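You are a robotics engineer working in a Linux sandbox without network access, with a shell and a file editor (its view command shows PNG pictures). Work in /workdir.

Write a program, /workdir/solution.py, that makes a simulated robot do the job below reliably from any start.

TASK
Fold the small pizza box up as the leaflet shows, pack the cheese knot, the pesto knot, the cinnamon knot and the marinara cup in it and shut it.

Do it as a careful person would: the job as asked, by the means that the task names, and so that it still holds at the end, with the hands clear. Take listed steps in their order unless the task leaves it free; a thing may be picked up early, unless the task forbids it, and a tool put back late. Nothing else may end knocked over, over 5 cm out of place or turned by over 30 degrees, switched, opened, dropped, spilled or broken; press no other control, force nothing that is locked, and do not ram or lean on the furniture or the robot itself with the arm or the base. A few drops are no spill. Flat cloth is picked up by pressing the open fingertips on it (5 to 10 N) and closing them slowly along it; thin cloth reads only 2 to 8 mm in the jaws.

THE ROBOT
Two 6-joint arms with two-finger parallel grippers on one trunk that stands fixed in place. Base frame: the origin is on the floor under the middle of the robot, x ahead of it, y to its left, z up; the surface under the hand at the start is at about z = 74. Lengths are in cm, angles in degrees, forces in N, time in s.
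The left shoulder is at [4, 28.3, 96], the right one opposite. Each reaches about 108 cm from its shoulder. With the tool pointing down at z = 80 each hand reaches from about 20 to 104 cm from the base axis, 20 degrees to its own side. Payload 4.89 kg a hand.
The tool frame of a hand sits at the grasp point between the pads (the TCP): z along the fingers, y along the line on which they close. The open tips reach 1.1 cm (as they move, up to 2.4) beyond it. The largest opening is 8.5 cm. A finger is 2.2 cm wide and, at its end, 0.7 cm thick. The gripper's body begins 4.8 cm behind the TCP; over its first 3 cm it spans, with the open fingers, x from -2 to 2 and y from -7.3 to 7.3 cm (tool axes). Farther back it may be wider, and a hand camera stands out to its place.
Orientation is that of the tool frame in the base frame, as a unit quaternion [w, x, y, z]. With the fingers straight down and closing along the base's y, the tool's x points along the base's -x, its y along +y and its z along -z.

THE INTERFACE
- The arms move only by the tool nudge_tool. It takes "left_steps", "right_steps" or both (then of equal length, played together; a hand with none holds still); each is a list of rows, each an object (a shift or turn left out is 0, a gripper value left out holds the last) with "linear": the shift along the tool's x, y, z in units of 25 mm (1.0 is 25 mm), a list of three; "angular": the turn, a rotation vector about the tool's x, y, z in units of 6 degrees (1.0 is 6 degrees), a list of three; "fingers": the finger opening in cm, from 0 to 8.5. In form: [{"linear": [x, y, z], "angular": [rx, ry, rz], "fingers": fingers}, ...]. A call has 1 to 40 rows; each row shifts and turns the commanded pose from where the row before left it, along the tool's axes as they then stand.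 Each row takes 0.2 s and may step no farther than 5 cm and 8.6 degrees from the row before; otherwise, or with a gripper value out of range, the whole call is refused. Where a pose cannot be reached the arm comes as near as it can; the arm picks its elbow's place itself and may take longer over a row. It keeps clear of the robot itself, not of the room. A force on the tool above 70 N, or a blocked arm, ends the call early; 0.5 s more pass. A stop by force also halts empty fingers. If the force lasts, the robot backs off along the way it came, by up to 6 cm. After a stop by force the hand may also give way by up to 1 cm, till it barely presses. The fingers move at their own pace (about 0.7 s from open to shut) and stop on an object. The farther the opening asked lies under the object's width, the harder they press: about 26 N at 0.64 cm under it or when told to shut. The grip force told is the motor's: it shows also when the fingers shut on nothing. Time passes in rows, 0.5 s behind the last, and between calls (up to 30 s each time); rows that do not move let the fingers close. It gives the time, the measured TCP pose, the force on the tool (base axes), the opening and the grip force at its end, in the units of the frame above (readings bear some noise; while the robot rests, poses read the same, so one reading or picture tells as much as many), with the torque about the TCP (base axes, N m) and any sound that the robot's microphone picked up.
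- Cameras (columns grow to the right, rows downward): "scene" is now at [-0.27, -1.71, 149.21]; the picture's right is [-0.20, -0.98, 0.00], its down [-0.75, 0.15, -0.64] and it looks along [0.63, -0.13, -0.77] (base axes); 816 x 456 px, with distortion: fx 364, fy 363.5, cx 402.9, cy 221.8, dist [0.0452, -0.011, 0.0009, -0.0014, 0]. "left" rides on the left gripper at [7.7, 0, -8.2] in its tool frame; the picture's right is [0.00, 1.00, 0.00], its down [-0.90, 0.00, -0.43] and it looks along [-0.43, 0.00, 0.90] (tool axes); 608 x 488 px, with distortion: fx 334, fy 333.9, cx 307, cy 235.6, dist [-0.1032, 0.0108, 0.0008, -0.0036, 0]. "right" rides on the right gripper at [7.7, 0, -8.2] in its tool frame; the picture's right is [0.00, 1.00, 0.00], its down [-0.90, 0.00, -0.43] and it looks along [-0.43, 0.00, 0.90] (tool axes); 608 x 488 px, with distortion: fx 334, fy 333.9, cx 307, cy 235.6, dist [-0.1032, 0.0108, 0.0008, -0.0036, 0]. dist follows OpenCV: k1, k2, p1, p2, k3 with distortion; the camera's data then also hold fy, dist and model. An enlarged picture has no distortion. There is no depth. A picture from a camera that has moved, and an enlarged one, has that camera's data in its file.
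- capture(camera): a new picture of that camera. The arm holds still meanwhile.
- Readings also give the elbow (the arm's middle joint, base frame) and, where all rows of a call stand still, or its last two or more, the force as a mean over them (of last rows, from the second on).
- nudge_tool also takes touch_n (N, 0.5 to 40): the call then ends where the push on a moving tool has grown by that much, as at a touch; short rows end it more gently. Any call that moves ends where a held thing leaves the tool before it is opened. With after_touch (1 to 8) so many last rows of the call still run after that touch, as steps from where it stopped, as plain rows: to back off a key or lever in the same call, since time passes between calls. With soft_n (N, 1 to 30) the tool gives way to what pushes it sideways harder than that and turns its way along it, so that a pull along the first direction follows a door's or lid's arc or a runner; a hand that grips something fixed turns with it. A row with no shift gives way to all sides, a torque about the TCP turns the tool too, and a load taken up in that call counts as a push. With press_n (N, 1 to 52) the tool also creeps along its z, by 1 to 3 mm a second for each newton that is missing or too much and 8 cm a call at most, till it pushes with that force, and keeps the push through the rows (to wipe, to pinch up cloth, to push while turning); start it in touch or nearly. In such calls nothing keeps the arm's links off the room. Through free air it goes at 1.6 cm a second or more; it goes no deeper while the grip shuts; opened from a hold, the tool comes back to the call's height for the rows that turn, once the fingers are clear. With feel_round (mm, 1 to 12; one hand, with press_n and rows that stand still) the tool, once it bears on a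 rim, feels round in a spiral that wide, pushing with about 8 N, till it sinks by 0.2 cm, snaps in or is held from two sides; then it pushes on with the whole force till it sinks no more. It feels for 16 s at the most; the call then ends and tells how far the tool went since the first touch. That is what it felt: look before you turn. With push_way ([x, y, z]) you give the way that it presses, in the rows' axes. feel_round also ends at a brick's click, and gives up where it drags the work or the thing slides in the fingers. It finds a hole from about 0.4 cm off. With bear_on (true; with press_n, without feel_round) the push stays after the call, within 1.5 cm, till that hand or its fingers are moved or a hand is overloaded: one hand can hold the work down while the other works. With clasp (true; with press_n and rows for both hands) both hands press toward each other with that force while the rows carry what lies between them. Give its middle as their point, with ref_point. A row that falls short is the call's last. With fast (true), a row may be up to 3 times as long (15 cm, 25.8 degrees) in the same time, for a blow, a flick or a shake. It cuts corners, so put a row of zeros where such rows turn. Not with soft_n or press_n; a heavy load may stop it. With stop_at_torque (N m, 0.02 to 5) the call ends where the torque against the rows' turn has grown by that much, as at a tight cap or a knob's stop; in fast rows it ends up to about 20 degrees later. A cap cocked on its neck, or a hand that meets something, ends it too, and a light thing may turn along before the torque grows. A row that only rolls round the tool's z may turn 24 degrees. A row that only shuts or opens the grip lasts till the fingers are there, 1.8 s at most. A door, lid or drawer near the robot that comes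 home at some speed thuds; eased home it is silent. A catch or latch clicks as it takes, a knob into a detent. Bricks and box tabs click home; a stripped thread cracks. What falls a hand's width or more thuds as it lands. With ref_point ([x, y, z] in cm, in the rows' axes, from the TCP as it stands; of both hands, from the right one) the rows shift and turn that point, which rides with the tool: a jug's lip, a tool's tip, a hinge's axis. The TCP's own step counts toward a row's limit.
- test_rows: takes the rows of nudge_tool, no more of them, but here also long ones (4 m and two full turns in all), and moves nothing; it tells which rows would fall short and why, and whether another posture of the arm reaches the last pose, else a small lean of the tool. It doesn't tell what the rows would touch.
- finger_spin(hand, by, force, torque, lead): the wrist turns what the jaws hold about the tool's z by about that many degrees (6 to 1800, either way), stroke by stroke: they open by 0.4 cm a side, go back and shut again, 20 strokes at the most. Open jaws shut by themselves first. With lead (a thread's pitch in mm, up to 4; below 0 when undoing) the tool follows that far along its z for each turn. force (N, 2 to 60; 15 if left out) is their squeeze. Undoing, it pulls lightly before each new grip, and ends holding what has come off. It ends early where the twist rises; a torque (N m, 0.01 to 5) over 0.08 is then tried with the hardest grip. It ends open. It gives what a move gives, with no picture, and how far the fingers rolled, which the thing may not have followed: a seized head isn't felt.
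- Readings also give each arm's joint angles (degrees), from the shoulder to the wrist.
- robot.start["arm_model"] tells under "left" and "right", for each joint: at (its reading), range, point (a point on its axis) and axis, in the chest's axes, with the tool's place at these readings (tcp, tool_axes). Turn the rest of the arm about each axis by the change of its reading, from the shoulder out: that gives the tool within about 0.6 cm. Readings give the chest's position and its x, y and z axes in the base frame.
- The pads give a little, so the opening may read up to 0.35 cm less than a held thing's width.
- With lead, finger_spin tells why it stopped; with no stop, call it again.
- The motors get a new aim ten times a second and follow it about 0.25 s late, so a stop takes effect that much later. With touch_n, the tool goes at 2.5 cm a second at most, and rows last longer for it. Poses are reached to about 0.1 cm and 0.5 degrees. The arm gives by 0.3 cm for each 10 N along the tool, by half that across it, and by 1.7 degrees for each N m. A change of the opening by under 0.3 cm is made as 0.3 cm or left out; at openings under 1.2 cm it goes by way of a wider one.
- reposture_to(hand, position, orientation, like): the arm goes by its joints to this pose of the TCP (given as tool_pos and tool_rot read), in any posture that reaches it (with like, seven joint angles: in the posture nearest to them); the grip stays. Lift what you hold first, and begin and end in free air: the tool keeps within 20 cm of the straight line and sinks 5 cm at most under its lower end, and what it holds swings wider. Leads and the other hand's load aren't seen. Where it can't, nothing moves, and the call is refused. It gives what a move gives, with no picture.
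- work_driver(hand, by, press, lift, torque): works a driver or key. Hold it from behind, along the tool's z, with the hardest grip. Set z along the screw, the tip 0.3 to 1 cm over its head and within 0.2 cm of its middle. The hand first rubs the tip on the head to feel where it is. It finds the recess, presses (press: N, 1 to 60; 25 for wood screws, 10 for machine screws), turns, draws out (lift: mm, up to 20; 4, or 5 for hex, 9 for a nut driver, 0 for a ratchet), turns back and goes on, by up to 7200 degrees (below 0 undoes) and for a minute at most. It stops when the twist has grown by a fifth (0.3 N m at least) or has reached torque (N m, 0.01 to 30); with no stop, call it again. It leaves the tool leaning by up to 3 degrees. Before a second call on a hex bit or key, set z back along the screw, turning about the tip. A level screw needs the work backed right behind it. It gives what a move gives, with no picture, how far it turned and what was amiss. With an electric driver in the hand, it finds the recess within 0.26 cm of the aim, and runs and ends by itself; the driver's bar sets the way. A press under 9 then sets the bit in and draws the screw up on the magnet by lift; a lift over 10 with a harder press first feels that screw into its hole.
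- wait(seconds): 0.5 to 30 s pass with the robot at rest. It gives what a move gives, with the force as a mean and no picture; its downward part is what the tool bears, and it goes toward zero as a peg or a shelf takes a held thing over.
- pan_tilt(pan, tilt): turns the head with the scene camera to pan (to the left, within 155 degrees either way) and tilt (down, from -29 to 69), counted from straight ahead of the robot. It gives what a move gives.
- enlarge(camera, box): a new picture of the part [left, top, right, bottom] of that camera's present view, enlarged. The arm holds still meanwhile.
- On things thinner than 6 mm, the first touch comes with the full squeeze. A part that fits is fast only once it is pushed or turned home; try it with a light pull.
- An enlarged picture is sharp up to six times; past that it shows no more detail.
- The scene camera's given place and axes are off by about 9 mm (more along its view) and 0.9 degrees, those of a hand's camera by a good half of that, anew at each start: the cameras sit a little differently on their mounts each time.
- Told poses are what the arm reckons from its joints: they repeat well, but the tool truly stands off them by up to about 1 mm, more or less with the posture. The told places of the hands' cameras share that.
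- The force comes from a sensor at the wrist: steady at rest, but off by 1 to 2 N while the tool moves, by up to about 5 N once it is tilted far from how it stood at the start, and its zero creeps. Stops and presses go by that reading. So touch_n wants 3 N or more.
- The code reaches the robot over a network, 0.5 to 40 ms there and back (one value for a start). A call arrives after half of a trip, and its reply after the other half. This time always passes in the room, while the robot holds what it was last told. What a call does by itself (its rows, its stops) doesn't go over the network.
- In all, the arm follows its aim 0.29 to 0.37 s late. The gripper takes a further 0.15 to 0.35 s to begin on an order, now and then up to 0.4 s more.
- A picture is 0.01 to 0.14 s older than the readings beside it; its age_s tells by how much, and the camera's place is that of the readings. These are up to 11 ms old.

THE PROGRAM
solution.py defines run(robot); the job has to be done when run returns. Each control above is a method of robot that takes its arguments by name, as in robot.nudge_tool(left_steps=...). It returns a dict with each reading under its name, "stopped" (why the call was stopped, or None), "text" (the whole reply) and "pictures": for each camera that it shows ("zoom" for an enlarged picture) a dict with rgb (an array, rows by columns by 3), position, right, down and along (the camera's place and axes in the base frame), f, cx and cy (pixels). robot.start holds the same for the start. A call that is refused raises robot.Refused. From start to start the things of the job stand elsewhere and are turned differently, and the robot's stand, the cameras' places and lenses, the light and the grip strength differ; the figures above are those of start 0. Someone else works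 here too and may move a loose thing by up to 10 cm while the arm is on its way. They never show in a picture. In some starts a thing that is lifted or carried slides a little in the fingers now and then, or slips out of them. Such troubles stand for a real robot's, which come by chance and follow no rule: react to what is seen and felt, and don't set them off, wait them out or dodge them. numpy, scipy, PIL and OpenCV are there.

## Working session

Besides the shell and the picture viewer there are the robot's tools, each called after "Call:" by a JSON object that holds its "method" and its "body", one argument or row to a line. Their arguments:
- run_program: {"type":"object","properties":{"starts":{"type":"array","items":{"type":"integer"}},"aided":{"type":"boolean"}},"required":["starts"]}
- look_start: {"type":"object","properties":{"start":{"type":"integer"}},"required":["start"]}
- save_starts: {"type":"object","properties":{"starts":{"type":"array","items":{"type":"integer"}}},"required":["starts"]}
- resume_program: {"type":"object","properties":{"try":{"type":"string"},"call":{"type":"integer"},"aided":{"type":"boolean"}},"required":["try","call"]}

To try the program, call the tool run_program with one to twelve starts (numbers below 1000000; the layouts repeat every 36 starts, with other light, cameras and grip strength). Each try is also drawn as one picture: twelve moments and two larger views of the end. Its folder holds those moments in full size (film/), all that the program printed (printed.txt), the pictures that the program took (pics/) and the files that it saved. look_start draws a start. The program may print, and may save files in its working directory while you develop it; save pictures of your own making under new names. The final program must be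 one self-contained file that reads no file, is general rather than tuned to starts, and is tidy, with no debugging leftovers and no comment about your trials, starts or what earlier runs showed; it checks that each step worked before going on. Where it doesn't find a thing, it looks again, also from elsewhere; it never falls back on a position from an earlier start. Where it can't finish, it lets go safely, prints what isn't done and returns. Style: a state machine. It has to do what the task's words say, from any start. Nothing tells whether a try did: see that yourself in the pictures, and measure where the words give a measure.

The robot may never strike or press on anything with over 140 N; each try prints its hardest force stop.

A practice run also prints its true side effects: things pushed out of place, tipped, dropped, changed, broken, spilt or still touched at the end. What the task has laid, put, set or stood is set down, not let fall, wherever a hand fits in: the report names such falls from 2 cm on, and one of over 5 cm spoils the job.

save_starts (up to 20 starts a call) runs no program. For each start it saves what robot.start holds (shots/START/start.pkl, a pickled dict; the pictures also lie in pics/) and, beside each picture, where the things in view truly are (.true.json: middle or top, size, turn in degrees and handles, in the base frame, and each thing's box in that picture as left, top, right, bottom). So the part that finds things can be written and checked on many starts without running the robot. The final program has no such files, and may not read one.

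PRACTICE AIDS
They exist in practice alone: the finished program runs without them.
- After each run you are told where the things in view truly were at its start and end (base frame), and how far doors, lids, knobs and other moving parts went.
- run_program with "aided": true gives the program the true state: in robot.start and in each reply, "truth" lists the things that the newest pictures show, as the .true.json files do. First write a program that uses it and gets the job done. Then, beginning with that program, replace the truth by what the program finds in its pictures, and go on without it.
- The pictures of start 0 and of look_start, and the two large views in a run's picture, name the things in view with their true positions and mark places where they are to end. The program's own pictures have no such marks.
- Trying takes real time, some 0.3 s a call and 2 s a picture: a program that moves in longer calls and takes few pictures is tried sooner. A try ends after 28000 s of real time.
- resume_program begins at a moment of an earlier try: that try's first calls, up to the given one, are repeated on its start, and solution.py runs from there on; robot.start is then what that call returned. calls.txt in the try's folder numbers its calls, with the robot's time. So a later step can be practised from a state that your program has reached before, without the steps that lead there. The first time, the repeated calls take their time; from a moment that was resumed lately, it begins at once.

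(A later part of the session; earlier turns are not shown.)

```bash
cd /workdir && cat src/e_plan.py
```

```text
# ---------------------------------------------------------------------------------- planning

SIDES = ('right side', 'left side')
EARS = ('right front ear', 'left front ear', 'right back ear', 'left back ear')
FRONT = ('front wall', 'wall top', 'inner wall')
WINGS = ('right wing', 'left wing')
WALLED = dict.fromkeys(SIDES + EARS + FRONT, 90)
FOLDED = {**WALLED, **dict.fromkeys(WINGS, 92), 'flap': 68}
OVERFOLD = {**dict.fromkeys(SIDES + EARS, 166), **dict.fromkeys(WINGS, 161), 'flap': 124}
BULKY = [6, 7, 9, 10, 12, 16, 19, 21, 24]
HOVER = 12.0
SLOTS = A([(3.4, 3.6), (-3.4, 3.6), (3.4, -3.2), (-3.4, -3.2)])

Stance = namedtuple('Stance', 'margin worker work hold')
Reach = namedtuple('Reach', 'margin hand first then')


def hovering(tip, R=down(0)):
    """Where a fingertip waits before it comes down along its own axis."""
    return tip + R[:, 2] / R[2, 2] * max(HOVER - tip[2], 5)


def width(name):
    """How far a panel reaches out from its crease."""
    panel = BLANK[name]
    return ((panel.outline - panel.hinge) @ heading(panel.out)).max()


def rate_poses(room, hand, p, R, opening=0):
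    """The margin that each row of tool poses leaves an arm, and the arm's shape at each pose."""
    q, slack = ARMS[hand].solve(p, R)
    margin = np.where(abs(np.diff(q[..., 5])).max(-1, initial=0) > 180, -9, slack.min(-1))
    balls = np.zeros(p.shape[:-1] + (len(RADII), 3))
    reached = margin > 0
    if reached.any():
        balls[reached] = ARMS[hand].balls(q[reached], opening)
        margin[reached] = np.minimum(margin[reached], room.clearance(balls[reached]).min(-1))
    return margin, balls


class Ways:
    """Several ways for one hand to do its part, each a row of (fingertip, orientation)."""

    def __init__(self, ways, costs=None, opening=0):
        self.ways, self.opening = ways, opening
        self.costs = np.zeros(len(ways)) if costs is None else A(costs)
        self.R = A([[R for _, R in way] for way in ways])
        self.p = A([[tip for tip, _ in way] for way in ways], float) - self.R[..., 2] * TIP

    def rate(self, room, hand, box):
        return rate_poses(room, hand, box.world(self.p), box.axes @ self.R, self.opening)


def holds(points, states, leans=(20, 30, 42)):
    """Ways to press a closed, leaning hand on one of the points, clear of the box in all states."""
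    ways, costs = [], []
    for point in points:
        for lean in leans:
            for toward in range(0, 360, 30):
                for spin in (180, 0):
                    R = down(toward + spin, lean, toward)
                    tip = A(point, float) + UP * 1.1 * sin(lean)
                    ways.append([(tip, R), (hovering(tip, R), R)])
                    costs.append(0.03 * lean + 0.1 * norm(A(point) - points[0]))
    found = Ways(ways)
    balls = hand_balls(found.p[:, 0], found.R[:, 0])[:, 2:] + UP * TABLE
    gap = np.min([Box(folds=state).distance(balls) for state in states] + [balls[..., 2] - TABLE], 0)
    gap = (gap - HAND_BALLS[2:, 3]).min(1)
    keep = np.flatnonzero(gap > 0.6)
    return Ways([ways[k] for k in keep], [costs[k] + max(0, 1.5 - gap[k]) for k in keep])


class Task:
    """A step for two hands: one works while the other holds the box down.

    `support` lists (x, y, depth): points that have to lie so far inside the table's edge.
    The last `alone` poses of the working hand come after the holding hand has left.
    """

    def __init__(self, name, state, work, hold, support, alone=0):
        self.name, self.state, self.work, self.hold = name, state, work, hold
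        self.support, self.together = A(support, float), work.p.shape[1] - alone
        self.outline = Box(folds=state).outline()

    def margin(self, room, box):
        return self.stance(room, box).margin

    def stance(self, room, box):
        """The best choice of hands and ways with the box where it is."""
        best = Stance(-9, None, None, None)
        room_left = (room.lookup(box.world(self.support * (1, 1, 0)))[0] - self.support[:, 2]).min()
        room_left = min(room_left, room.lookup(box.world(self.outline))[1:].min() + 0.5, 3)
        top = -np.inf
        for hand in HANDS if room_left > 0 else ():
            work, working = self.work.rate(room, hand, box)
            if work.max() <= 0:
                continue
            hold, holding = self.hold.rate(room, OTHER[hand], box)
            ways, usable = np.flatnonzero(work > 0), np.flatnonzero(hold > 0)
            if not len(usable):
                continue
            margins = np.minimum(np.minimum(work[ways, None], hold[usable]), room_left)
            costs = self.work.costs[ways, None] + self.hold.costs[usable]
            rough = ball_gap(working[ways, None, self.together - 1], holding[usable, 0], BULKY)
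            margins = np.minimum(margins, rough - 1)
            for k in np.argsort(-worth(margins, costs), axis=None)[:16]:
                i, j = np.unravel_index(k, margins.shape)
                if worth(margins[i, j], costs[i, j]) <= top:
                    break
                poses, holder = working[ways[i], :self.together], holding[usable[j]]
                margin = min(margins[i, j], ball_gap(poses, holder[0]).min() - 1,
                             ball_gap(poses[[0, -1]], holder[1]).min() - 1)
                if worth(margin, costs[i, j]) > top:
                    top = worth(margin, costs[i, j])
                    best = Stance(margin, hand, self.work.ways[ways[i]], self.hold.ways[usable[j]][0])
        return best


def worth(margin, cost):
    return margin + 2 * np.minimum(margin, 1.5) - 0.5 * cost


def over_path(name, top, shift):
    """A fingertip's way from a panel's free edge up and over its crease, drifting along the crease."""
    panel, reach, path = BLANK[name], width(name), []
    for fold in np.linspace(10, top, 26):
        if fold < 90:
            early = max(0, 1 - fold / 57)
            out, up = reach * cos(fold) - 0.8 * early, max(0.1, reach * sin(fold) - 1.2 + 0.6 * early)
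        else:
            out, up = (reach - 1.2) * cos(fold), (reach - 1.2) * sin(fold) + CARD / 2 * (1 - cos(fold))
        path.append(panel.hinge * (1, 1, 0) + heading(panel.out) * (out + CARD / 2 * sin(fold) + 1.1)
                    + heading(panel.out + 90) * shift + UP * up)
    return path


def flap_task(name, state, done, points, shifts):
    """Folding up a panel that lies flat on the table."""
    panel, top = BLANK[name], OVERFOLD[name]
    start, ways = panel.hinge * (1, 1, 0) + heading(panel.out) * (width(name) + 2), []
    for shift in shifts:
        over = over_path(name, top, shift)
        ways += [[(tip, down(panel.out + spin)) for tip in (hovering(start), start, over[12], over[-1])]
                 for spin in (0, 180)]
    work = Ways(ways, np.repeat(np.abs(shifts), 2) * 0.1)
    hold = holds([(*point, CARD) for point in points], [done, {**done, name: top}])
    return Task(name, state, work, hold, [(*start[:2], 2), (*points[0], 4), (0, 3, 6)])


def ear_path(name, R, top):
    """A fingertip's sweep round an ear's upright crease."""
    sx, sy = np.sign(BLANK[name].hinge[:2])
    path = []
    for fold in np.r_[-50, np.linspace(-30, top, 19)]:
        along, behind = A([-sx * sin(fold), sy * cos(fold), 0]), A([sx * cos(fold), sy * sin(fold), 0])
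        finger = CARD / 2 + 1.1 * abs(R[:, 0] @ behind) + 0.7 * abs(R[:, 1] @ behind)
        path.append(A([sx * 9.15, sy * 9.35, 2.2]) + 3.8 * along + behind * (finger + max(0, -fold) / 23))
    return path


def side_push(name, R):
    """A fingertip's way that sets the side wall next to an ear upright again."""
    sx, sy = np.sign(BLANK[name].hinge[:2])
    finger = 1.1 * abs(R[0, 0]) + 0.7 * abs(R[0, 1])
    return [A([sx * (x + finger), sy * y, 4.1]) for x, y in ((11, 12), (11, 6.5), (8.95, 6.5), (10.5, 6.5))]


def ear_task(name):
    ways = []
    for yaw in (0, 90, 180, 270):
        path = ear_path(name, down(yaw), OVERFOLD[name])
        ways.append([(tip, down(yaw)) for tip in [hovering(path[0])] + path[::6] + [hovering(path[8])]])
    state, (sx, sy) = dict.fromkeys(SIDES, 90), np.sign(BLANK[name].hinge[:2])
    points = [(0, -sy), (-3 * sx, -4 * sy), (0, 6 - 18 * sy), (-4 * sx, 27)]
    hold = holds([(*point, CARD) for point in points], [{**state, **dict.fromkeys(EARS, fold)} for fold in (0, 95)])
    return Task(name, state, Ways(ways), hold, [(0, 0, 7), (0, 6, 4), (0, -5, 4)])


def front_path():
    """A fingertip's way that stands the front wall up and tips its inner wall over, level."""
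    path = []
    for fold in range(6, 91, 4):
        early = max(0, 1 - fold / 69)
        path.append(A([0, -10.75 - 10.5 * cos(fold) - CARD / 2 * sin(fold) + 0.8 * early,
                       min(8.2, 10.5 * sin(fold) - 2.3 + 1.3 * early)]))
    for tilt in range(10, 91, 10):
        crease = A([0, -9.65 + 0.75 * sin(tilt / 2), 5.2 + 0.75 * cos(tilt / 2)])
        path.append(crease + rot(X, -tilt) @ (0, -CARD / 2, 3.3) - 1.1 * cos(tilt) * Y)
    return path


def hook_path(wall, bent):
    """The like of that way for a front whose inner wall is bent over already."""
    path = []
    for fold, bend in np.r_[np.linspace((wall - 18, bent), (90, bent), 14),
                            np.linspace((90, bent), (90, max(bent, 90)), 4)]:
        wall_top, half, along = (rot(X, -turn) @ -Y for turn in (fold, fold + bend / 2, fold + bend))
        crease = A([0, -9.65, CARD / 2]) + 5.05 * wall_top + 0.75 * half + CARD / 2 * np.cross(along, X)
        tip = crease + 3.3 * along
        path.append(A([0, min(tip[1], crease[1] + 4.7 * along[1]) - 1.1 * max(along[2], 0), tip[2]]))
    return path


def wall_pinch(lean, y, z):
    """Tip, tilt and opening with one finger on the front wall's top edge and one's end at y, z."""
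    tilt, inner = rot(X, -lean), A([0, y, z])
    opening = (inner - (0, -9.8, 5.35)) @ tilt[:, 1]
    return inner - tilt[:, 1] * opening / 2 - tilt[:, 2] * (TIP - tip_length(opening)), tilt, opening


def front_task():
    ways = []
    for yaw in (90, 270):
        for spin in (90, -90):
            first, then = down(yaw), down(yaw + spin)
            ways.append([((0, -22, HOVER), first), ((0, -22, 0), first), ((0, -10.5, 9), first),
                         ((0, -5.6, 5.7), first), ((0, -5.6, 5.7), down(yaw + spin / 2)),
                         ((0, -5.6, 5.7), then), ((0, -8, 7), rot(X, -25) @ then),
                         ((0, -8.5, 2.6), then), ((0, -9.5, 2), rot(X, -30) @ then), ((0, -9.2, HOVER), then)])
    state = dict.fromkeys(SIDES + EARS, 93)
    hold = holds([(0, 6, CARD), (0, 4, CARD), (0, 8, CARD)], [state])
    return Task('front', state, Ways(ways, opening=3), hold, [(0, -22, 2), (0, 6, 4), (0, -5, 6)], alone=4)


def lid_point(wall, lid, along=18.35):
    """A point on the lid's middle line, for folds of the back wall and of the lid."""
    return A([0, 9.65 + 5.1 * cos(wall) + along * cos(wall + lid),
              CARD / 2 + 5.1 * sin(wall) + along * sin(wall + lid)])


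def lid_arc(swing):
    """Where an upright fingertip stands behind the lid's edge to swing it up so far."""
    edge = lid_point(swing, 0)
    return edge + 1.25 * Y - UP * min(edge[2] - 0.5, np.interp(swing, [10, 45, 90], [3.5, 2.8, 3.8]))


def lid_push(swing):
    """Where the fingertip bears on the lid once the back wall stands and the lid swings on."""
    lean = np.interp(swing, [90, 130], [0, 20])
    touch = lid_point(90, swing - 90, np.interp(swing, [100, 145], [15.5, 8.5]))
    off = CARD / 2 + 1.1 * abs(sin(swing + lean))
    return touch + off * A([0, sin(swing), -cos(swing)]), down(90, lean, 90)


def flap_grip(swing, yaw):
    """Where the fingers hold the lid's flap while they lift the lid so far."""
    tilt = rot(X, 0.62 * swing)
    return lid_point(0.62 * swing, 0.38 * swing) + 1.8 * tilt[:, 2], tilt @ down(yaw)


BEHIND_LID = A([0, 36.2, 0.6])
BACK_PUSH = down(90, 35, 90)
TUCK = down(-90, 25, -90)
ON_TABLE = [(x, y, 0) for x in (-9, 9) for y in (-9.5, 9.5)]


def lift_task():
    ways = [[(hovering(tip), R), (tip, R), flap_grip(30, yaw), flap_grip(60, yaw)]
            for yaw in (0, 180) for tip, R in [flap_grip(0, yaw)]]
    hold = holds([(0, -1, CARD), (0, 2, CARD)], [FOLDED, {**FOLDED, 'back wall': 40, 'lid': 25}])
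    return Task('lift', FOLDED, Ways(ways, opening=4), hold, [(0, 0, 7), (0, 14, 2)])


def raise_task():
    way = [(tip, down(90)) for tip in (BEHIND_LID + 18 * UP, BEHIND_LID, lid_arc(45), lid_arc(90))]
    way += [(tip, BACK_PUSH) for tip in ((0, 13.9, 18), (0, 10.6, 4.5), (0, 24, 12), (0, 26, 22))]
    hold = holds([(0, -1, CARD), (0, -3, CARD)], [FOLDED, {**FOLDED, 'back wall': 60, 'lid': 40},
                                                 {**FOLDED, 'back wall': 90, 'lid': 10}])
    return Task('raise', FOLDED, Ways([way]), hold, [(0, 0, 7), (0, 9, 2)])


def shut_task():
    way = [(tip, down(90)) for tip in (BEHIND_LID + 22 * UP, BEHIND_LID, lid_arc(45), lid_arc(90))]
    way += [lid_push(swing) for swing in (128, 150, 180)]
    hold = Ways([[(A([0, -9.3, 6.0]), TUCK), (A([0, -16, 14.0]), TUCK)]])
    return Task('shut', {**FOLDED, 'back wall': 25, 'lid': 5}, Ways([way]), hold, ON_TABLE)


def carry_path(box, source, target):
    """Where a carried thing's underside goes: low over the table and just over the box's wall."""
    line = np.linspace(source, target, 2 + int(norm(target - source) / 2))
    heights = np.arange(4.0, 26, 0.5)
    rim = A([(2.6 * cos(a), 2.6 * sin(a), z) for a in range(0, 360, 45) for z in (0, 1.5, 3)])
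    points = np.dstack(np.broadcast_arrays(line[:, :1], line[:, 1:], TABLE + heights))
    clear = box.distance(points[:, :, None] + rim).min(2) > 1.0
    clear &= box.distance(points + 10 * UP) > 6.5
    lowest = heights[np.where(clear.all(1), 0, np.minimum(len(heights) - clear[:, ::-1].argmin(1), len(heights) - 1))]
    return np.c_[line, TABLE + ndimage.maximum_filter1d(lowest, 3)]


class Packing:
    """The step that puts one thing into its slot; `places` tells where all the things are."""

    def __init__(self, name, slot, places):
        self.name, self.slot, self.places = name, slot, places

    def yaws(self, room, box):
        """The turns of the hand at which the open fingers come down clear of everything else."""
        place = self.places[self.name]
        others = A([other for name, other in self.places.items() if name != self.name])
        yaws = azimuth(others[norm(others - place).argmin()] - place) + np.arange(0, 360, 22.5)
        fingers = A([hand_balls(A([*place, TABLE + 3]), down(yaw), 7)[:8] for yaw in yaws])
        gaps = np.min([norm(fingers[:, :2, None, :2] - others).min((1, 2)) - 3.6,
                       abs(room.lookup(fingers[:, :2])[2] + 1).min(1) + 0.3,
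                       (box.distance(fingers) - RADII[:8]).min(1)], 0)
        return yaws[gaps > min(gaps.max(), 2) - 0.3]

    def reach(self, room, box):
        """The best hand, with its turns for taking the thing and for setting it down."""
        place, target = self.places[self.name], box.world([*self.slot, 0])[:2]
        pairs = A([(yaw, yaw + wrap(box.pose[2] + 45 + 90 * k - yaw))
                   for yaw in self.yaws(room, box) for k in range(4)])
        pairs = pairs[abs(pairs[:, 1] - pairs[:, 0]) <= 70]
        p = A([[*place, TABLE + 13], [*place, TABLE + 9], [*(place + target) / 2, TABLE + 9],
               [*target, TABLE + 13], [*target, TABLE + 3]])
        R = A([[down(first)] * 2 + [down((first + then) / 2)] + [down(then)] * 2 for first, then in pairs])
        best = Reach(-9, None, None, None)
        for hand in HANDS:
            margin, balls = rate_poses(room, hand, np.broadcast_to(p, R.shape[:-1]), R, 6)
            if margin.max() > 0:
                margin = np.minimum(margin, (box.distance(balls) - RADII)[..., 4:].min((1, 2)) + 1)
                margin = np.minimum(margin, 3) - abs(pairs[:, 1] - pairs[:, 0]) / 500
                if margin.max() > best.margin:
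                    best = Reach(margin.max(), hand, *pairs[margin.argmax()])
        return best

    def margin(self, room, box):
        if box.folds['back wall'] < 5:
            box = box.folded({**FOLDED, 'back wall': 30, 'lid': 12})
        line = np.linspace([*self.places[self.name], TABLE + 10], box.world([*self.slot, 10]), 20)
        margin = min(room.lookup(box.world(ON_TABLE))[0].min(),
                     box.distance(line).min() - 2, box.distance(line + 6 * UP).min() - 6)
        return min(margin, self.reach(room, box).margin) if margin > 0 else margin


def make_tasks(places):
    """All steps in their order, as groups whose members may come in any order."""
    sides = [flap_task(name, {}, dict.fromkeys(SIDES, 90), [(-2.5 * sx, y) for y in (0, -3, 3)], (0, -5, 5))
             for name, sx in zip(SIDES, (1, -1))]
    wings = [flap_task(name, WALLED, FOLDED, [(-3 * sx, y) for y in (25.5, 22, 29)], (0, -3.5, 3.5))
             for name, sx in zip(WINGS, (1, -1))]
    flap = flap_task('flap', {**FOLDED, 'flap': 0}, FOLDED, [(0, 22), (0, 19)], (0, -4, 4))
    return [sides, [ear_task(name) for name in EARS], [front_task()], wings + [flap], [lift_task()],
            [raise_task()], *([Packing(name, slot, places)] for name, slot in zip(THINGS, SLOTS)), [shut_task()]]


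class Moves:
    """The poses to which the box can be slid, with the cheapest way to each."""

    def __init__(self, room, box, turning):
        steps = [np.arange(-24, 25) * 3.0, np.arange(-33, 34) * 3.0, np.arange(36 if turning else 1) * 10.0]
        poses = box.pose + np.stack(np.meshgrid(*steps, indexing='ij'), -1)
        here = np.ravel_multi_index((24, 33, 0), poses.shape[:3])
        self.poses = poses.reshape(-1, 3)
        outline = box.outline()
        hull = outline[cv2.convexHull(outline[:, :2].astype(np.float32), returnPoints=False)[:, 0]]
        outline = np.concatenate([hull + (np.roll(hull, 1, 0) - hull) * k / 3 for k in range(3)])
        free = np.full(len(self.poses), -9.0)
        near = room.lookup(self.poses)[0] > 4
        near &= np.min([norm(self.poses[:, :2] - arm.base[:2]) for arm in ARMS.values()], 0) < 92
        near[here] = True
        for yaw in np.unique(self.poses[:, 2]):
            pick = np.flatnonzero(near & (self.poses[:, 2] == yaw))
            points = self.poses[pick, None] * (1, 1, 0) + np.r_[[(0, 5, 0)], outline] @ rot(UP, yaw).T
            inside, tall, low = room.lookup(points)
            free[pick] = np.min([inside[:, 0] - 5, tall.min(1), low.min(1), points[..., 0].min(1) - 16], 0)
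        usable = (free >= min(1.5, free[here] - 0.1)).reshape(poses.shape[:3])
        index = np.arange(usable.size).reshape(usable.shape)
        links = []
        for step in A(list(np.ndindex(3, 3, 3 if turning else 1))) - (1, 1, turning):
            both = usable & np.roll(usable, step, (0, 1, 2))
            ends = index[both], np.roll(index, step, (0, 1, 2))[both]
            links.append((*ends, norm(step * (3, 3, 2.5)) * (1 + np.maximum(0, 3 - free[ends[1]])) + 1e-3))
        starts, ends, costs = (np.concatenate(each) for each in zip(*links))
        self.costs, self.before = dijkstra(sparse.csr_matrix((costs, (starts, ends)), (usable.size,) * 2),
                                           indices=here, return_predecessors=True)
        self.coarse = (np.indices(usable.shape).sum(0) % 2 == 0) & (index % usable.shape[2] % 2 == 0)
        self.coarse = (self.coarse & (np.indices(usable.shape)[0] % 2 == 0)).ravel()

    def best(self, box, demands):
        """The way to the nearest pose that suits the first demand and as many next ones as may be."""
        reachable = np.flatnonzero(np.isfinite(self.costs))
        reachable = reachable[np.argsort(self.costs[reachable])]
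        for nodes in (reachable[self.coarse[reachable]], reachable[~self.coarse[reachable]]):
            margins = A([demands[0](box.at(self.poses[node])) for node in nodes])
            if (margins > 1.5).any():
                break
        if not (margins > 0.7).any():
            return None
        keep = margins >= min(1.5, margins.max())
        nodes, margins = nodes[keep][:150], margins[keep][:150]
        for demand in demands[1:]:
            more = np.minimum(margins, [demand(box.at(self.poses[node])) for node in nodes])
            if not (more > 1.2).any():
                break
            nodes, margins = nodes[more > 1.2], more[more > 1.2]
        path = [nodes[(self.costs[nodes] - 12 * margins).argmin()]]
        while self.before[path[-1]] >= 0:
            path.append(self.before[path[-1]])
        path = self.poses[path[::-1]]
        path[:, 2] = np.unwrap(path[:, 2], period=360)
        return path


def sliding_grips(box):
    """Where a hand may take the box to slide it, as (fingertip, orientation, cost)."""
    walls = [(A([9.15 * sx, y, 3]), 90, X) for name, sx in zip(SIDES, (1, -1)) if box.folds[name] > 70
             for y in (0, -3)]
    walls += [(A([x, -9.25, 3]), 0, Y) for x in (0, -3, 3) if box.folds['inner wall'] > 70]
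    if walls:
        return [(tip, rot(across, lean) @ down(yaw + spin), abs(lean) / 20 + abs(tip[:2]).min() / 10)
                for tip, yaw, across in walls for spin in (0, 180) for lean in (0, -25, 25)]
    return [(A([0, 6, CARD + 1.1 * sin(lean)]), down(toward + 180, lean, toward), lean / 20)
            for lean in (0, 20, 40) for toward in range(0, 360, 30)]


def plan_slide(room, box, path):
    """The hand and grip that follow most of a path of box poses, and the tool's poses along it."""
    axes = A([rot(UP, yaw) for yaw in path[:, 2]])
    origins = np.c_[path[:, :2], np.full(len(path), TABLE)]
    best = (0, None, None, None)
    for tip, R, cost in sliding_grips(box):
        p = origins + axes @ (tip - R[:, 2] * TIP)
        if (box.distance(hand_balls(p[0], axes[0] @ R, 3)) - HAND_BALLS[:, 3])[4:].min() < 0.5:
            continue
        for hand in HANDS:
            margin, _ = rate_poses(room, hand, np.stack([p, p - 10 * axes @ R[:, 2]], 1),
                                   np.stack([axes @ R] * 2, 1), 3)
            roll = ARMS[hand].solve(p, axes @ R)[0][:, 5]
            fine = (margin > 0.7) & (abs(np.diff(roll, prepend=roll[0])) < 90)
            count = np.argmin(np.r_[fine, False])
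            if count > 1 and count - cost + min(margin[:count].min(), 3) / 3 > best[0]:
                best = (count - cost + min(margin[:count].min(), 3) / 3, hand, p[:count], axes[:count] @ R)
    return best[1:]
```

```bash
cd /workdir && cat src/f_move.py
```

```text
# ------------------------------------------------------------------------------------ moving

Pose = namedtuple('Pose', 'p R fingers', defaults=[None])
PARKING = [(x, y, z) for x, y in ((44, 28), (38, 50), (55, 50), (24, 70), (45, 76), (48, 5), (68, 30))
           for z in (112, 124)]


def shifted(pose, by):
    return pose._replace(p=pose.p + by)


def stepped(start, way, step, turn):
    """The poses of a way, with more put in between where a step would be too long."""
    poses = []
    for pose in way:
        spin = Rotation.from_matrix(start.R.T @ pose.R).as_rotvec(degrees=True)
        count = int(max(norm(pose.p - start.p) / step, norm(spin) / turn) - 1e-6) + 1
        poses += [Pose(start.p + (pose.p - start.p) * k / count,
                       start.R @ rot(unit(spin), norm(spin) * k / count), pose.fingers)
                  for k in range(1, count + 1)]
        start = pose
    return poses


def row_between(a, b):
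    spin = Rotation.from_matrix(a.R.T @ b.R).as_rotvec(degrees=True)
    row = {'linear': np.round(a.R.T @ (b.p - a.p) / 2.5, 5).tolist(),
           'angular': np.round(spin / 6, 5).tolist()}
    return row if b.fingers is None else {**row, 'fingers': float(b.fingers)}


def joined(postures):
    """Joint angles along straight legs between postures, about 2 degrees apart."""
    return np.concatenate([np.linspace(a, b, 2 + int(abs(b - a).max() / 2))
                           for a, b in zip(postures, postures[1:])])


class Motion:
    """Moves the arms, keeping them clear of the room, the box and each other."""

    def __init__(self, robot):
        self.robot, self.reading = robot, robot.start
        self.aim = {hand: self.pose(hand) for hand in HANDS}
        self.room, self.box = Room(), Box()
        self.random = np.random.default_rng(0)

    def read(self, hand, what):
        return A(self.reading[f'{hand}_{what}'], float)

    def pose(self, hand):
        turn = Rotation.from_quat(np.roll(self.read(hand, 'tool_rot'), -1))
        return Pose(self.read(hand, 'tool_pos'), turn.as_matrix())

    def tip(self, hand):
        """Where the closed fingertips are, in the box frame."""
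        pose = self.pose(hand)
        return self.box.local(pose.p + pose.R[:, 2] * TIP)

    def joints(self, hand):
        return ARMS[hand].solve(*self.pose(hand)[:2])[0]

    def shape(self, hand):
        return ARMS[hand].balls(self.joints(hand), self.read(hand, 'opening'))

    def at(self, tip, R, fingers=None):
        """The pose that puts the closed fingertips at a point of the box frame."""
        R = self.box.axes @ R
        return Pose(self.box.world(tip) - R[:, 2] * TIP, R, fingers)

    def settle(self, *hands):
        self.aim.update({hand: self.pose(hand) for hand in hands})

    def go_together(self, ways, step=3.0, turn=6.0, rest=0, **options):
        """Move hands through their poses, then rest for some rows. Tells if a touch ended it."""
        paths = {hand: stepped(self.aim[hand], way, step, turn) for hand, way in ways.items()}
        count = max(map(len, paths.values())) + rest
        paths = {hand: [self.aim[hand]] + path + [path[-1]._replace(fingers=None)] * (count - len(path))
                 for hand, path in paths.items()}
        for first in range(0, count, 40):
            self.reading = self.robot.nudge_tool(**options, **{
                f'{hand}_steps': list(map(row_between, path[first:first + 40], path[first + 1:]))
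                for hand, path in paths.items()})
            self.aim.update({hand: path[min(first + 40, count)]._replace(fingers=None)
                             for hand, path in paths.items()})
            stop = self.reading['stopped'] or ''
            if 'out of reach' in self.reading['text']:
                short = max(norm(self.pose(hand).p - self.aim[hand].p) for hand in ways)
                self.settle(*ways)
                if short > 1 and not stop:
                    raise Trouble('an arm fell short of its pose')
            if stop:
                self.settle(*ways)
                if 'left the tool' in stop:
                    done = first + int(re.search(r'row (\d+)', stop)[1])
                    return self.go_together({hand: path[min(done + 1, count):] for hand, path in paths.items()},
                                            step, turn, **options)
                if 'touch_n' in options and 'changed by' in stop:
                    return True
                raise Trouble(stop)
        if 'press_n' in options:
            self.settle(*ways)
        return False

    def go(self, hand, way, **options):
        return self.go_together({hand: way}, **options)

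    def stay(self, hand, fingers=None, rest=3, **options):
        """Stand still for some rows, perhaps setting the fingers."""
        self.go(hand, [self.aim[hand]._replace(fingers=fingers)], rest=rest, **options)

    def feel_along(self, hand, way, **options):
        """Move through free air with care; a touch that is met twice at one place is an obstacle."""
        met = np.inf
        while self.go(hand, way, touch_n=6, **options):
            if norm(self.aim[hand].p - met) < 0.7:
                raise Trouble('something is in the way of the fingers')
            met, way = self.aim[hand].p, way[-1:]

    def land(self, hand, pose):
        """Come down until the fingers touch, which has to be near the pose."""
        self.feel_along(hand, [shifted(pose, 1.2 * UP)])
        if not self.go(hand, [shifted(pose, -1.2 * UP)], step=0.3, touch_n=4):
            raise Trouble('the fingers found nothing to press on')

    def pressing(self, hand, force):
        """The options of a move that pushes straight down; the arm gives more across the tool."""
        below = -self.aim[hand].R[2]
        way = unit(below * (1.5, 1.5, 1))
        return {'press_n': float(force * way @ below), 'push_way': way.tolist()}

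    def rise(self, hand, height=HOVER):
        """Draw a hand back along its axis until its fingertips are so high, or as far as it can go."""
        self.settle(hand)
        load = self.read(hand, 'force')[2]
        if load > 5:
            self.go(hand, [shifted(self.aim[hand], UP * (load / 25 + 0.6))], step=0.8, rest=1)
            self.settle(hand)
        p, R, _ = self.aim[hand]
        way = [Pose(p + R[:, 2] / R[2, 2] * lift, R) for lift in np.arange(0.5, height - self.tip(hand)[2] + 0.5, 0.5)]
        way = [pose for pose in way if ARMS[hand].solve(pose.p, R)[1] > 0.2]
        if way:
            self.go(hand, [way[0], way[-1]], rest=1)
            self.settle(hand)

    def detours(self, hand, start, goal):
        """Rows of postures from start to goal: straight, lifted, drawn in, and then at random."""
        arm, lifted = ARMS[hand], []
        for posture in (start, goal):
            p, R, _ = arm.chain(posture)
            q, slack = arm.solve(p + np.outer([0, 6, 14, 24], UP), A([R] * 4))
            lifted.append([posture] + list(q[1:][slack[1:] > 0.5]))
        pairs = sorted(((a, b) for a in lifted[0] for b in lifted[1]),
                       key=lambda pair: abs(pair[0] - start).max() + abs(pair[1] - goal).max())
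        yield from ([start, a, b, goal] for a, b in pairs)
        drawn_in = arm.solve(arm.base + (36, 0, 22), down(180))[0]
        for share in (0.35, 0.7, 1):
            for a, b in pairs[::3]:
                pull = share * A([0, 1, 1, 1, 1, 0])
                yield [start, a, a + pull * (drawn_in - a), b + pull * (drawn_in - b), b, goal]
        for _ in range(40):
            a, b = pairs[self.random.integers(len(pairs))]
            via = (a + b) / 2 + (drawn_in - (a + b) / 2) * self.random.random() * A([0, 1, 1, 1, 1, 0])
            via += self.random.normal(size=6) * (20, 6, 6, 6, 0, 50)
            yield [start, a, np.clip(via, *(arm.LIMITS + (5, -5)).T), b, goal]

    def route(self, hand, start, goal, opening, other):
        """Joint angles along a free way between two postures, with the other arm's shape given."""
        def gaps(postures):
            balls = ARMS[hand].balls(postures, opening)
            return np.min([self.room.clearance(balls), (self.box.distance(balls) - RADII).min(-1),
                           balls[:, 0, 2] - TABLE - 6, ball_gap(balls, other) - 1], 0)

        ends = gaps(A([start, goal])) - 0.4
        if ball_gap(ARMS[hand].balls(goal, opening), other) < 0.5:
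            return None
        for postures in self.detours(hand, start, goal):
            path = joined(postures)
            along = np.r_[0, np.cumsum(abs(np.diff(path[:, :5], axis=0)).max(1))] * 0.1
            if (gaps(path) > np.minimum(np.minimum(ends[0] + along, ends[1] + along[-1] - along), 2.5)).all():
                return path
        return None

    def parkings(self, hand):
        """Postures in which an arm waits, the nearest first."""
        arm, now = ARMS[hand], self.joints(hand)
        places = A(PARKING) * (1, arm.side, 1)
        postures = arm.solve(places, A([down(180)] * len(places)))[0]
        postures[:, 5] = np.clip(now[5], -100, 100)
        return postures[np.argsort(abs(postures - now)[:, :5].max(1) + np.maximum(abs(places[:, 1]) - 60, 0))]

    def orders(self, goals, is_clear):
        """Ways to order the moves of the two arms so that each reaches its goal, the simplest first."""
        moves = list(goals.items())
        hand, other = moves[0][0], OTHER[moves[0][0]]
        if len(moves) == 2:
            ends = [moves[1]]
        else:
            ends = [(other, q) for q in [self.joints(other), *self.parkings(other)] if is_clear(q)][:5]
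        for end in ends:
            yield [end, moves[0]]
            yield [moves[0], end]
        for end in ends[:2]:
            for mine, theirs in zip(self.parkings(hand)[:6], self.parkings(other)):
                yield [(hand, mine), end, moves[0]]
                yield [(other, theirs), moves[0], end]

    def travel(self, goals, sweep=None, sight=None):
        """Bring one hand or both to their poses through free air.

        A second arm without a goal keeps off the shapes in `sweep` and out of the balls of `sight`.
        """
        def is_clear(posture):
            shape = ARMS[OTHER[hand]].balls(posture, 8.5)
            if sight is not None and (norm(shape[:, None] - sight[:, :3]) < RADII[:, None] + sight[:, 3]).any():
                return False
            return ball_gap(np.concatenate([[ARMS[hand].balls(postures[hand], 8.5)], sweep]), shape).min() > 4

        self.settle(*HANDS)
        hand = next(iter(goals))
        sweep = np.zeros((0, len(RADII), 3)) if sweep is None else sweep
        postures = {each: ARMS[each].solve(pose.p, pose.R)[0] for each, pose in goals.items()}
        for order in self.orders(postures, is_clear):
            now, moves = {each: (self.joints(each), self.read(each, 'opening')) for each in HANDS}, []
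            for mover, goal in order:
                (start, opening), other = now[mover], ARMS[OTHER[mover]].balls(*now[OTHER[mover]])
                if abs(goal - start).max() > 0.01:
                    fingers = goals[mover].fingers if mover in goals else None
                    now[mover] = goal, opening if fingers is None else fingers
                    path = self.route(mover, start, *now[mover], other)
                    if path is None:
                        break
                    moves.append((mover, path, fingers))
            else:
                for move in moves:
                    self.follow(*move)
                return
        raise Trouble('there is no free way for the arms')

    def park(self, hand, poses):
        """Take a hand away where it is near the other arm at any of that arm's coming poses."""
        arm, other = ARMS[OTHER[hand]], self.shape(OTHER[hand])
        sweep = arm.balls(A([arm.solve(pose.p, pose.R)[0] for pose in poses]), 5)
        for goal in [self.joints(hand), *self.parkings(hand)]:
            if ball_gap(sweep, ARMS[hand].balls(goal)).min() > 3:
                path = self.route(hand, self.joints(hand), goal, 0, other)
                if path is not None:
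                    return self.follow(hand, path, None)
        raise Trouble('there is no free way for the arms')

    def follow(self, hand, path, fingers):
        p, R, _ = ARMS[hand].chain(path)
        effort = np.maximum(norm(np.diff(p, axis=0)) / 4.4, A(list(map(angle_between, R, R[1:]))) / 7.8)
        effort = np.r_[0, np.cumsum(effort + 1e-6)]
        marks = np.linspace(0, effort[-1], 2 + int(effort[-1]))[1:]
        p, R, _ = ARMS[hand].chain(np.stack([np.interp(marks, effort, joint) for joint in path.T], -1))
        self.go(hand, [Pose(*pose, fingers) for pose in zip(p, R)], step=4.9, turn=8.5, rest=1)
        self.settle(hand)


class Sight(Motion):
    """Takes the hand cameras to where they see, and keeps the picture of the box up to date."""
    CAMERA, GAZE = A([7.7, 0, -8.2]), A([-0.3, 0, 0.954])

    def __init__(self, robot):
        super().__init__(robot)
        self.cameras = {hand: Camera() for hand in HANDS}
        self.locked = ()

    def picture(self, hand):
        picture = self.robot.capture(camera=hand)['pictures'][hand]
        return View(picture, self.cameras[hand], zip(self.shape(OTHER[hand]), RADII + 0.5))

    def view_of(self, focus, distance, yaws, hands=HANDS):
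        """The view, if there is one, from above a point, at the earliest of the yaws that suits."""
        options = []
        for hand in hands:
            arm, now = ARMS[hand], self.joints(hand)
            for rank, yaw in enumerate(yaws):
                for lean in (0, 12, 24, 36):
                    R = rot(heading(azimuth(arm.base - focus) + 90), lean) @ down(yaw, 17.5, yaw + 180)
                    for more in (0, 5, 10):
                        p = focus - R @ (self.GAZE * (distance + more) + self.CAMERA)
                        q, slack = arm.solve(p, R)
                        balls = arm.balls(q, 8.5)
                        if min(slack, self.room.clearance(balls), (self.box.distance(balls) - RADII).min()) > 1.5:
                            cost = 25 * rank + 12 * (lean + more) + abs(q - now).max()
                            options.append((cost, hand, Pose(p, R, 8.5)))
                            break
        if not options:
            return []
        _, hand, pose = min(options, key=lambda option: option[0])
        eye = pose.p + pose.R @ self.CAMERA
        self.travel({hand: pose}, sight=np.linspace([*eye, 4], [*focus, 22], 6))
        return [self.picture(hand)]

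    def slack_folds(self):
        """The folds that spring, with how far they may be off."""
        return {name: 3 for name, fold in self.box.folds.items() if abs(fold) > 5 and name not in self.locked}

    def locate(self, *hands):
        """Correct the box's pose from where the cameras are now."""
        box, share, _ = fit_box([self.picture(hand) for hand in hands], self.box, self.slack_folds())
        if share < 0.45 or norm((box.pose - self.box.pose) * (1, 1, 0.3)) > 1.5:
            raise Trouble('the box is not where it was')
        self.box = self.box.at(box.pose)

    def inspect(self, names=(), focus=(0, 7)):
        """Look at the box from above; find its pose anew, and how far the named panels are folded."""
        views = []
        for turns, distance in (((0, 180, 30, 210, -30, 150, 60, 240, -60, 120), 38), ((90, 270, 60, 240), 46)):
            views += self.view_of(self.box.world([*focus, 0]), distance, self.box.pose[2] + A(turns))
            box = measure_box(views, self.box, names, self.slack_folds()) if views else None
            if box is not None:
                self.box = box
                return views
        raise Trouble('the box is not to be seen')
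```

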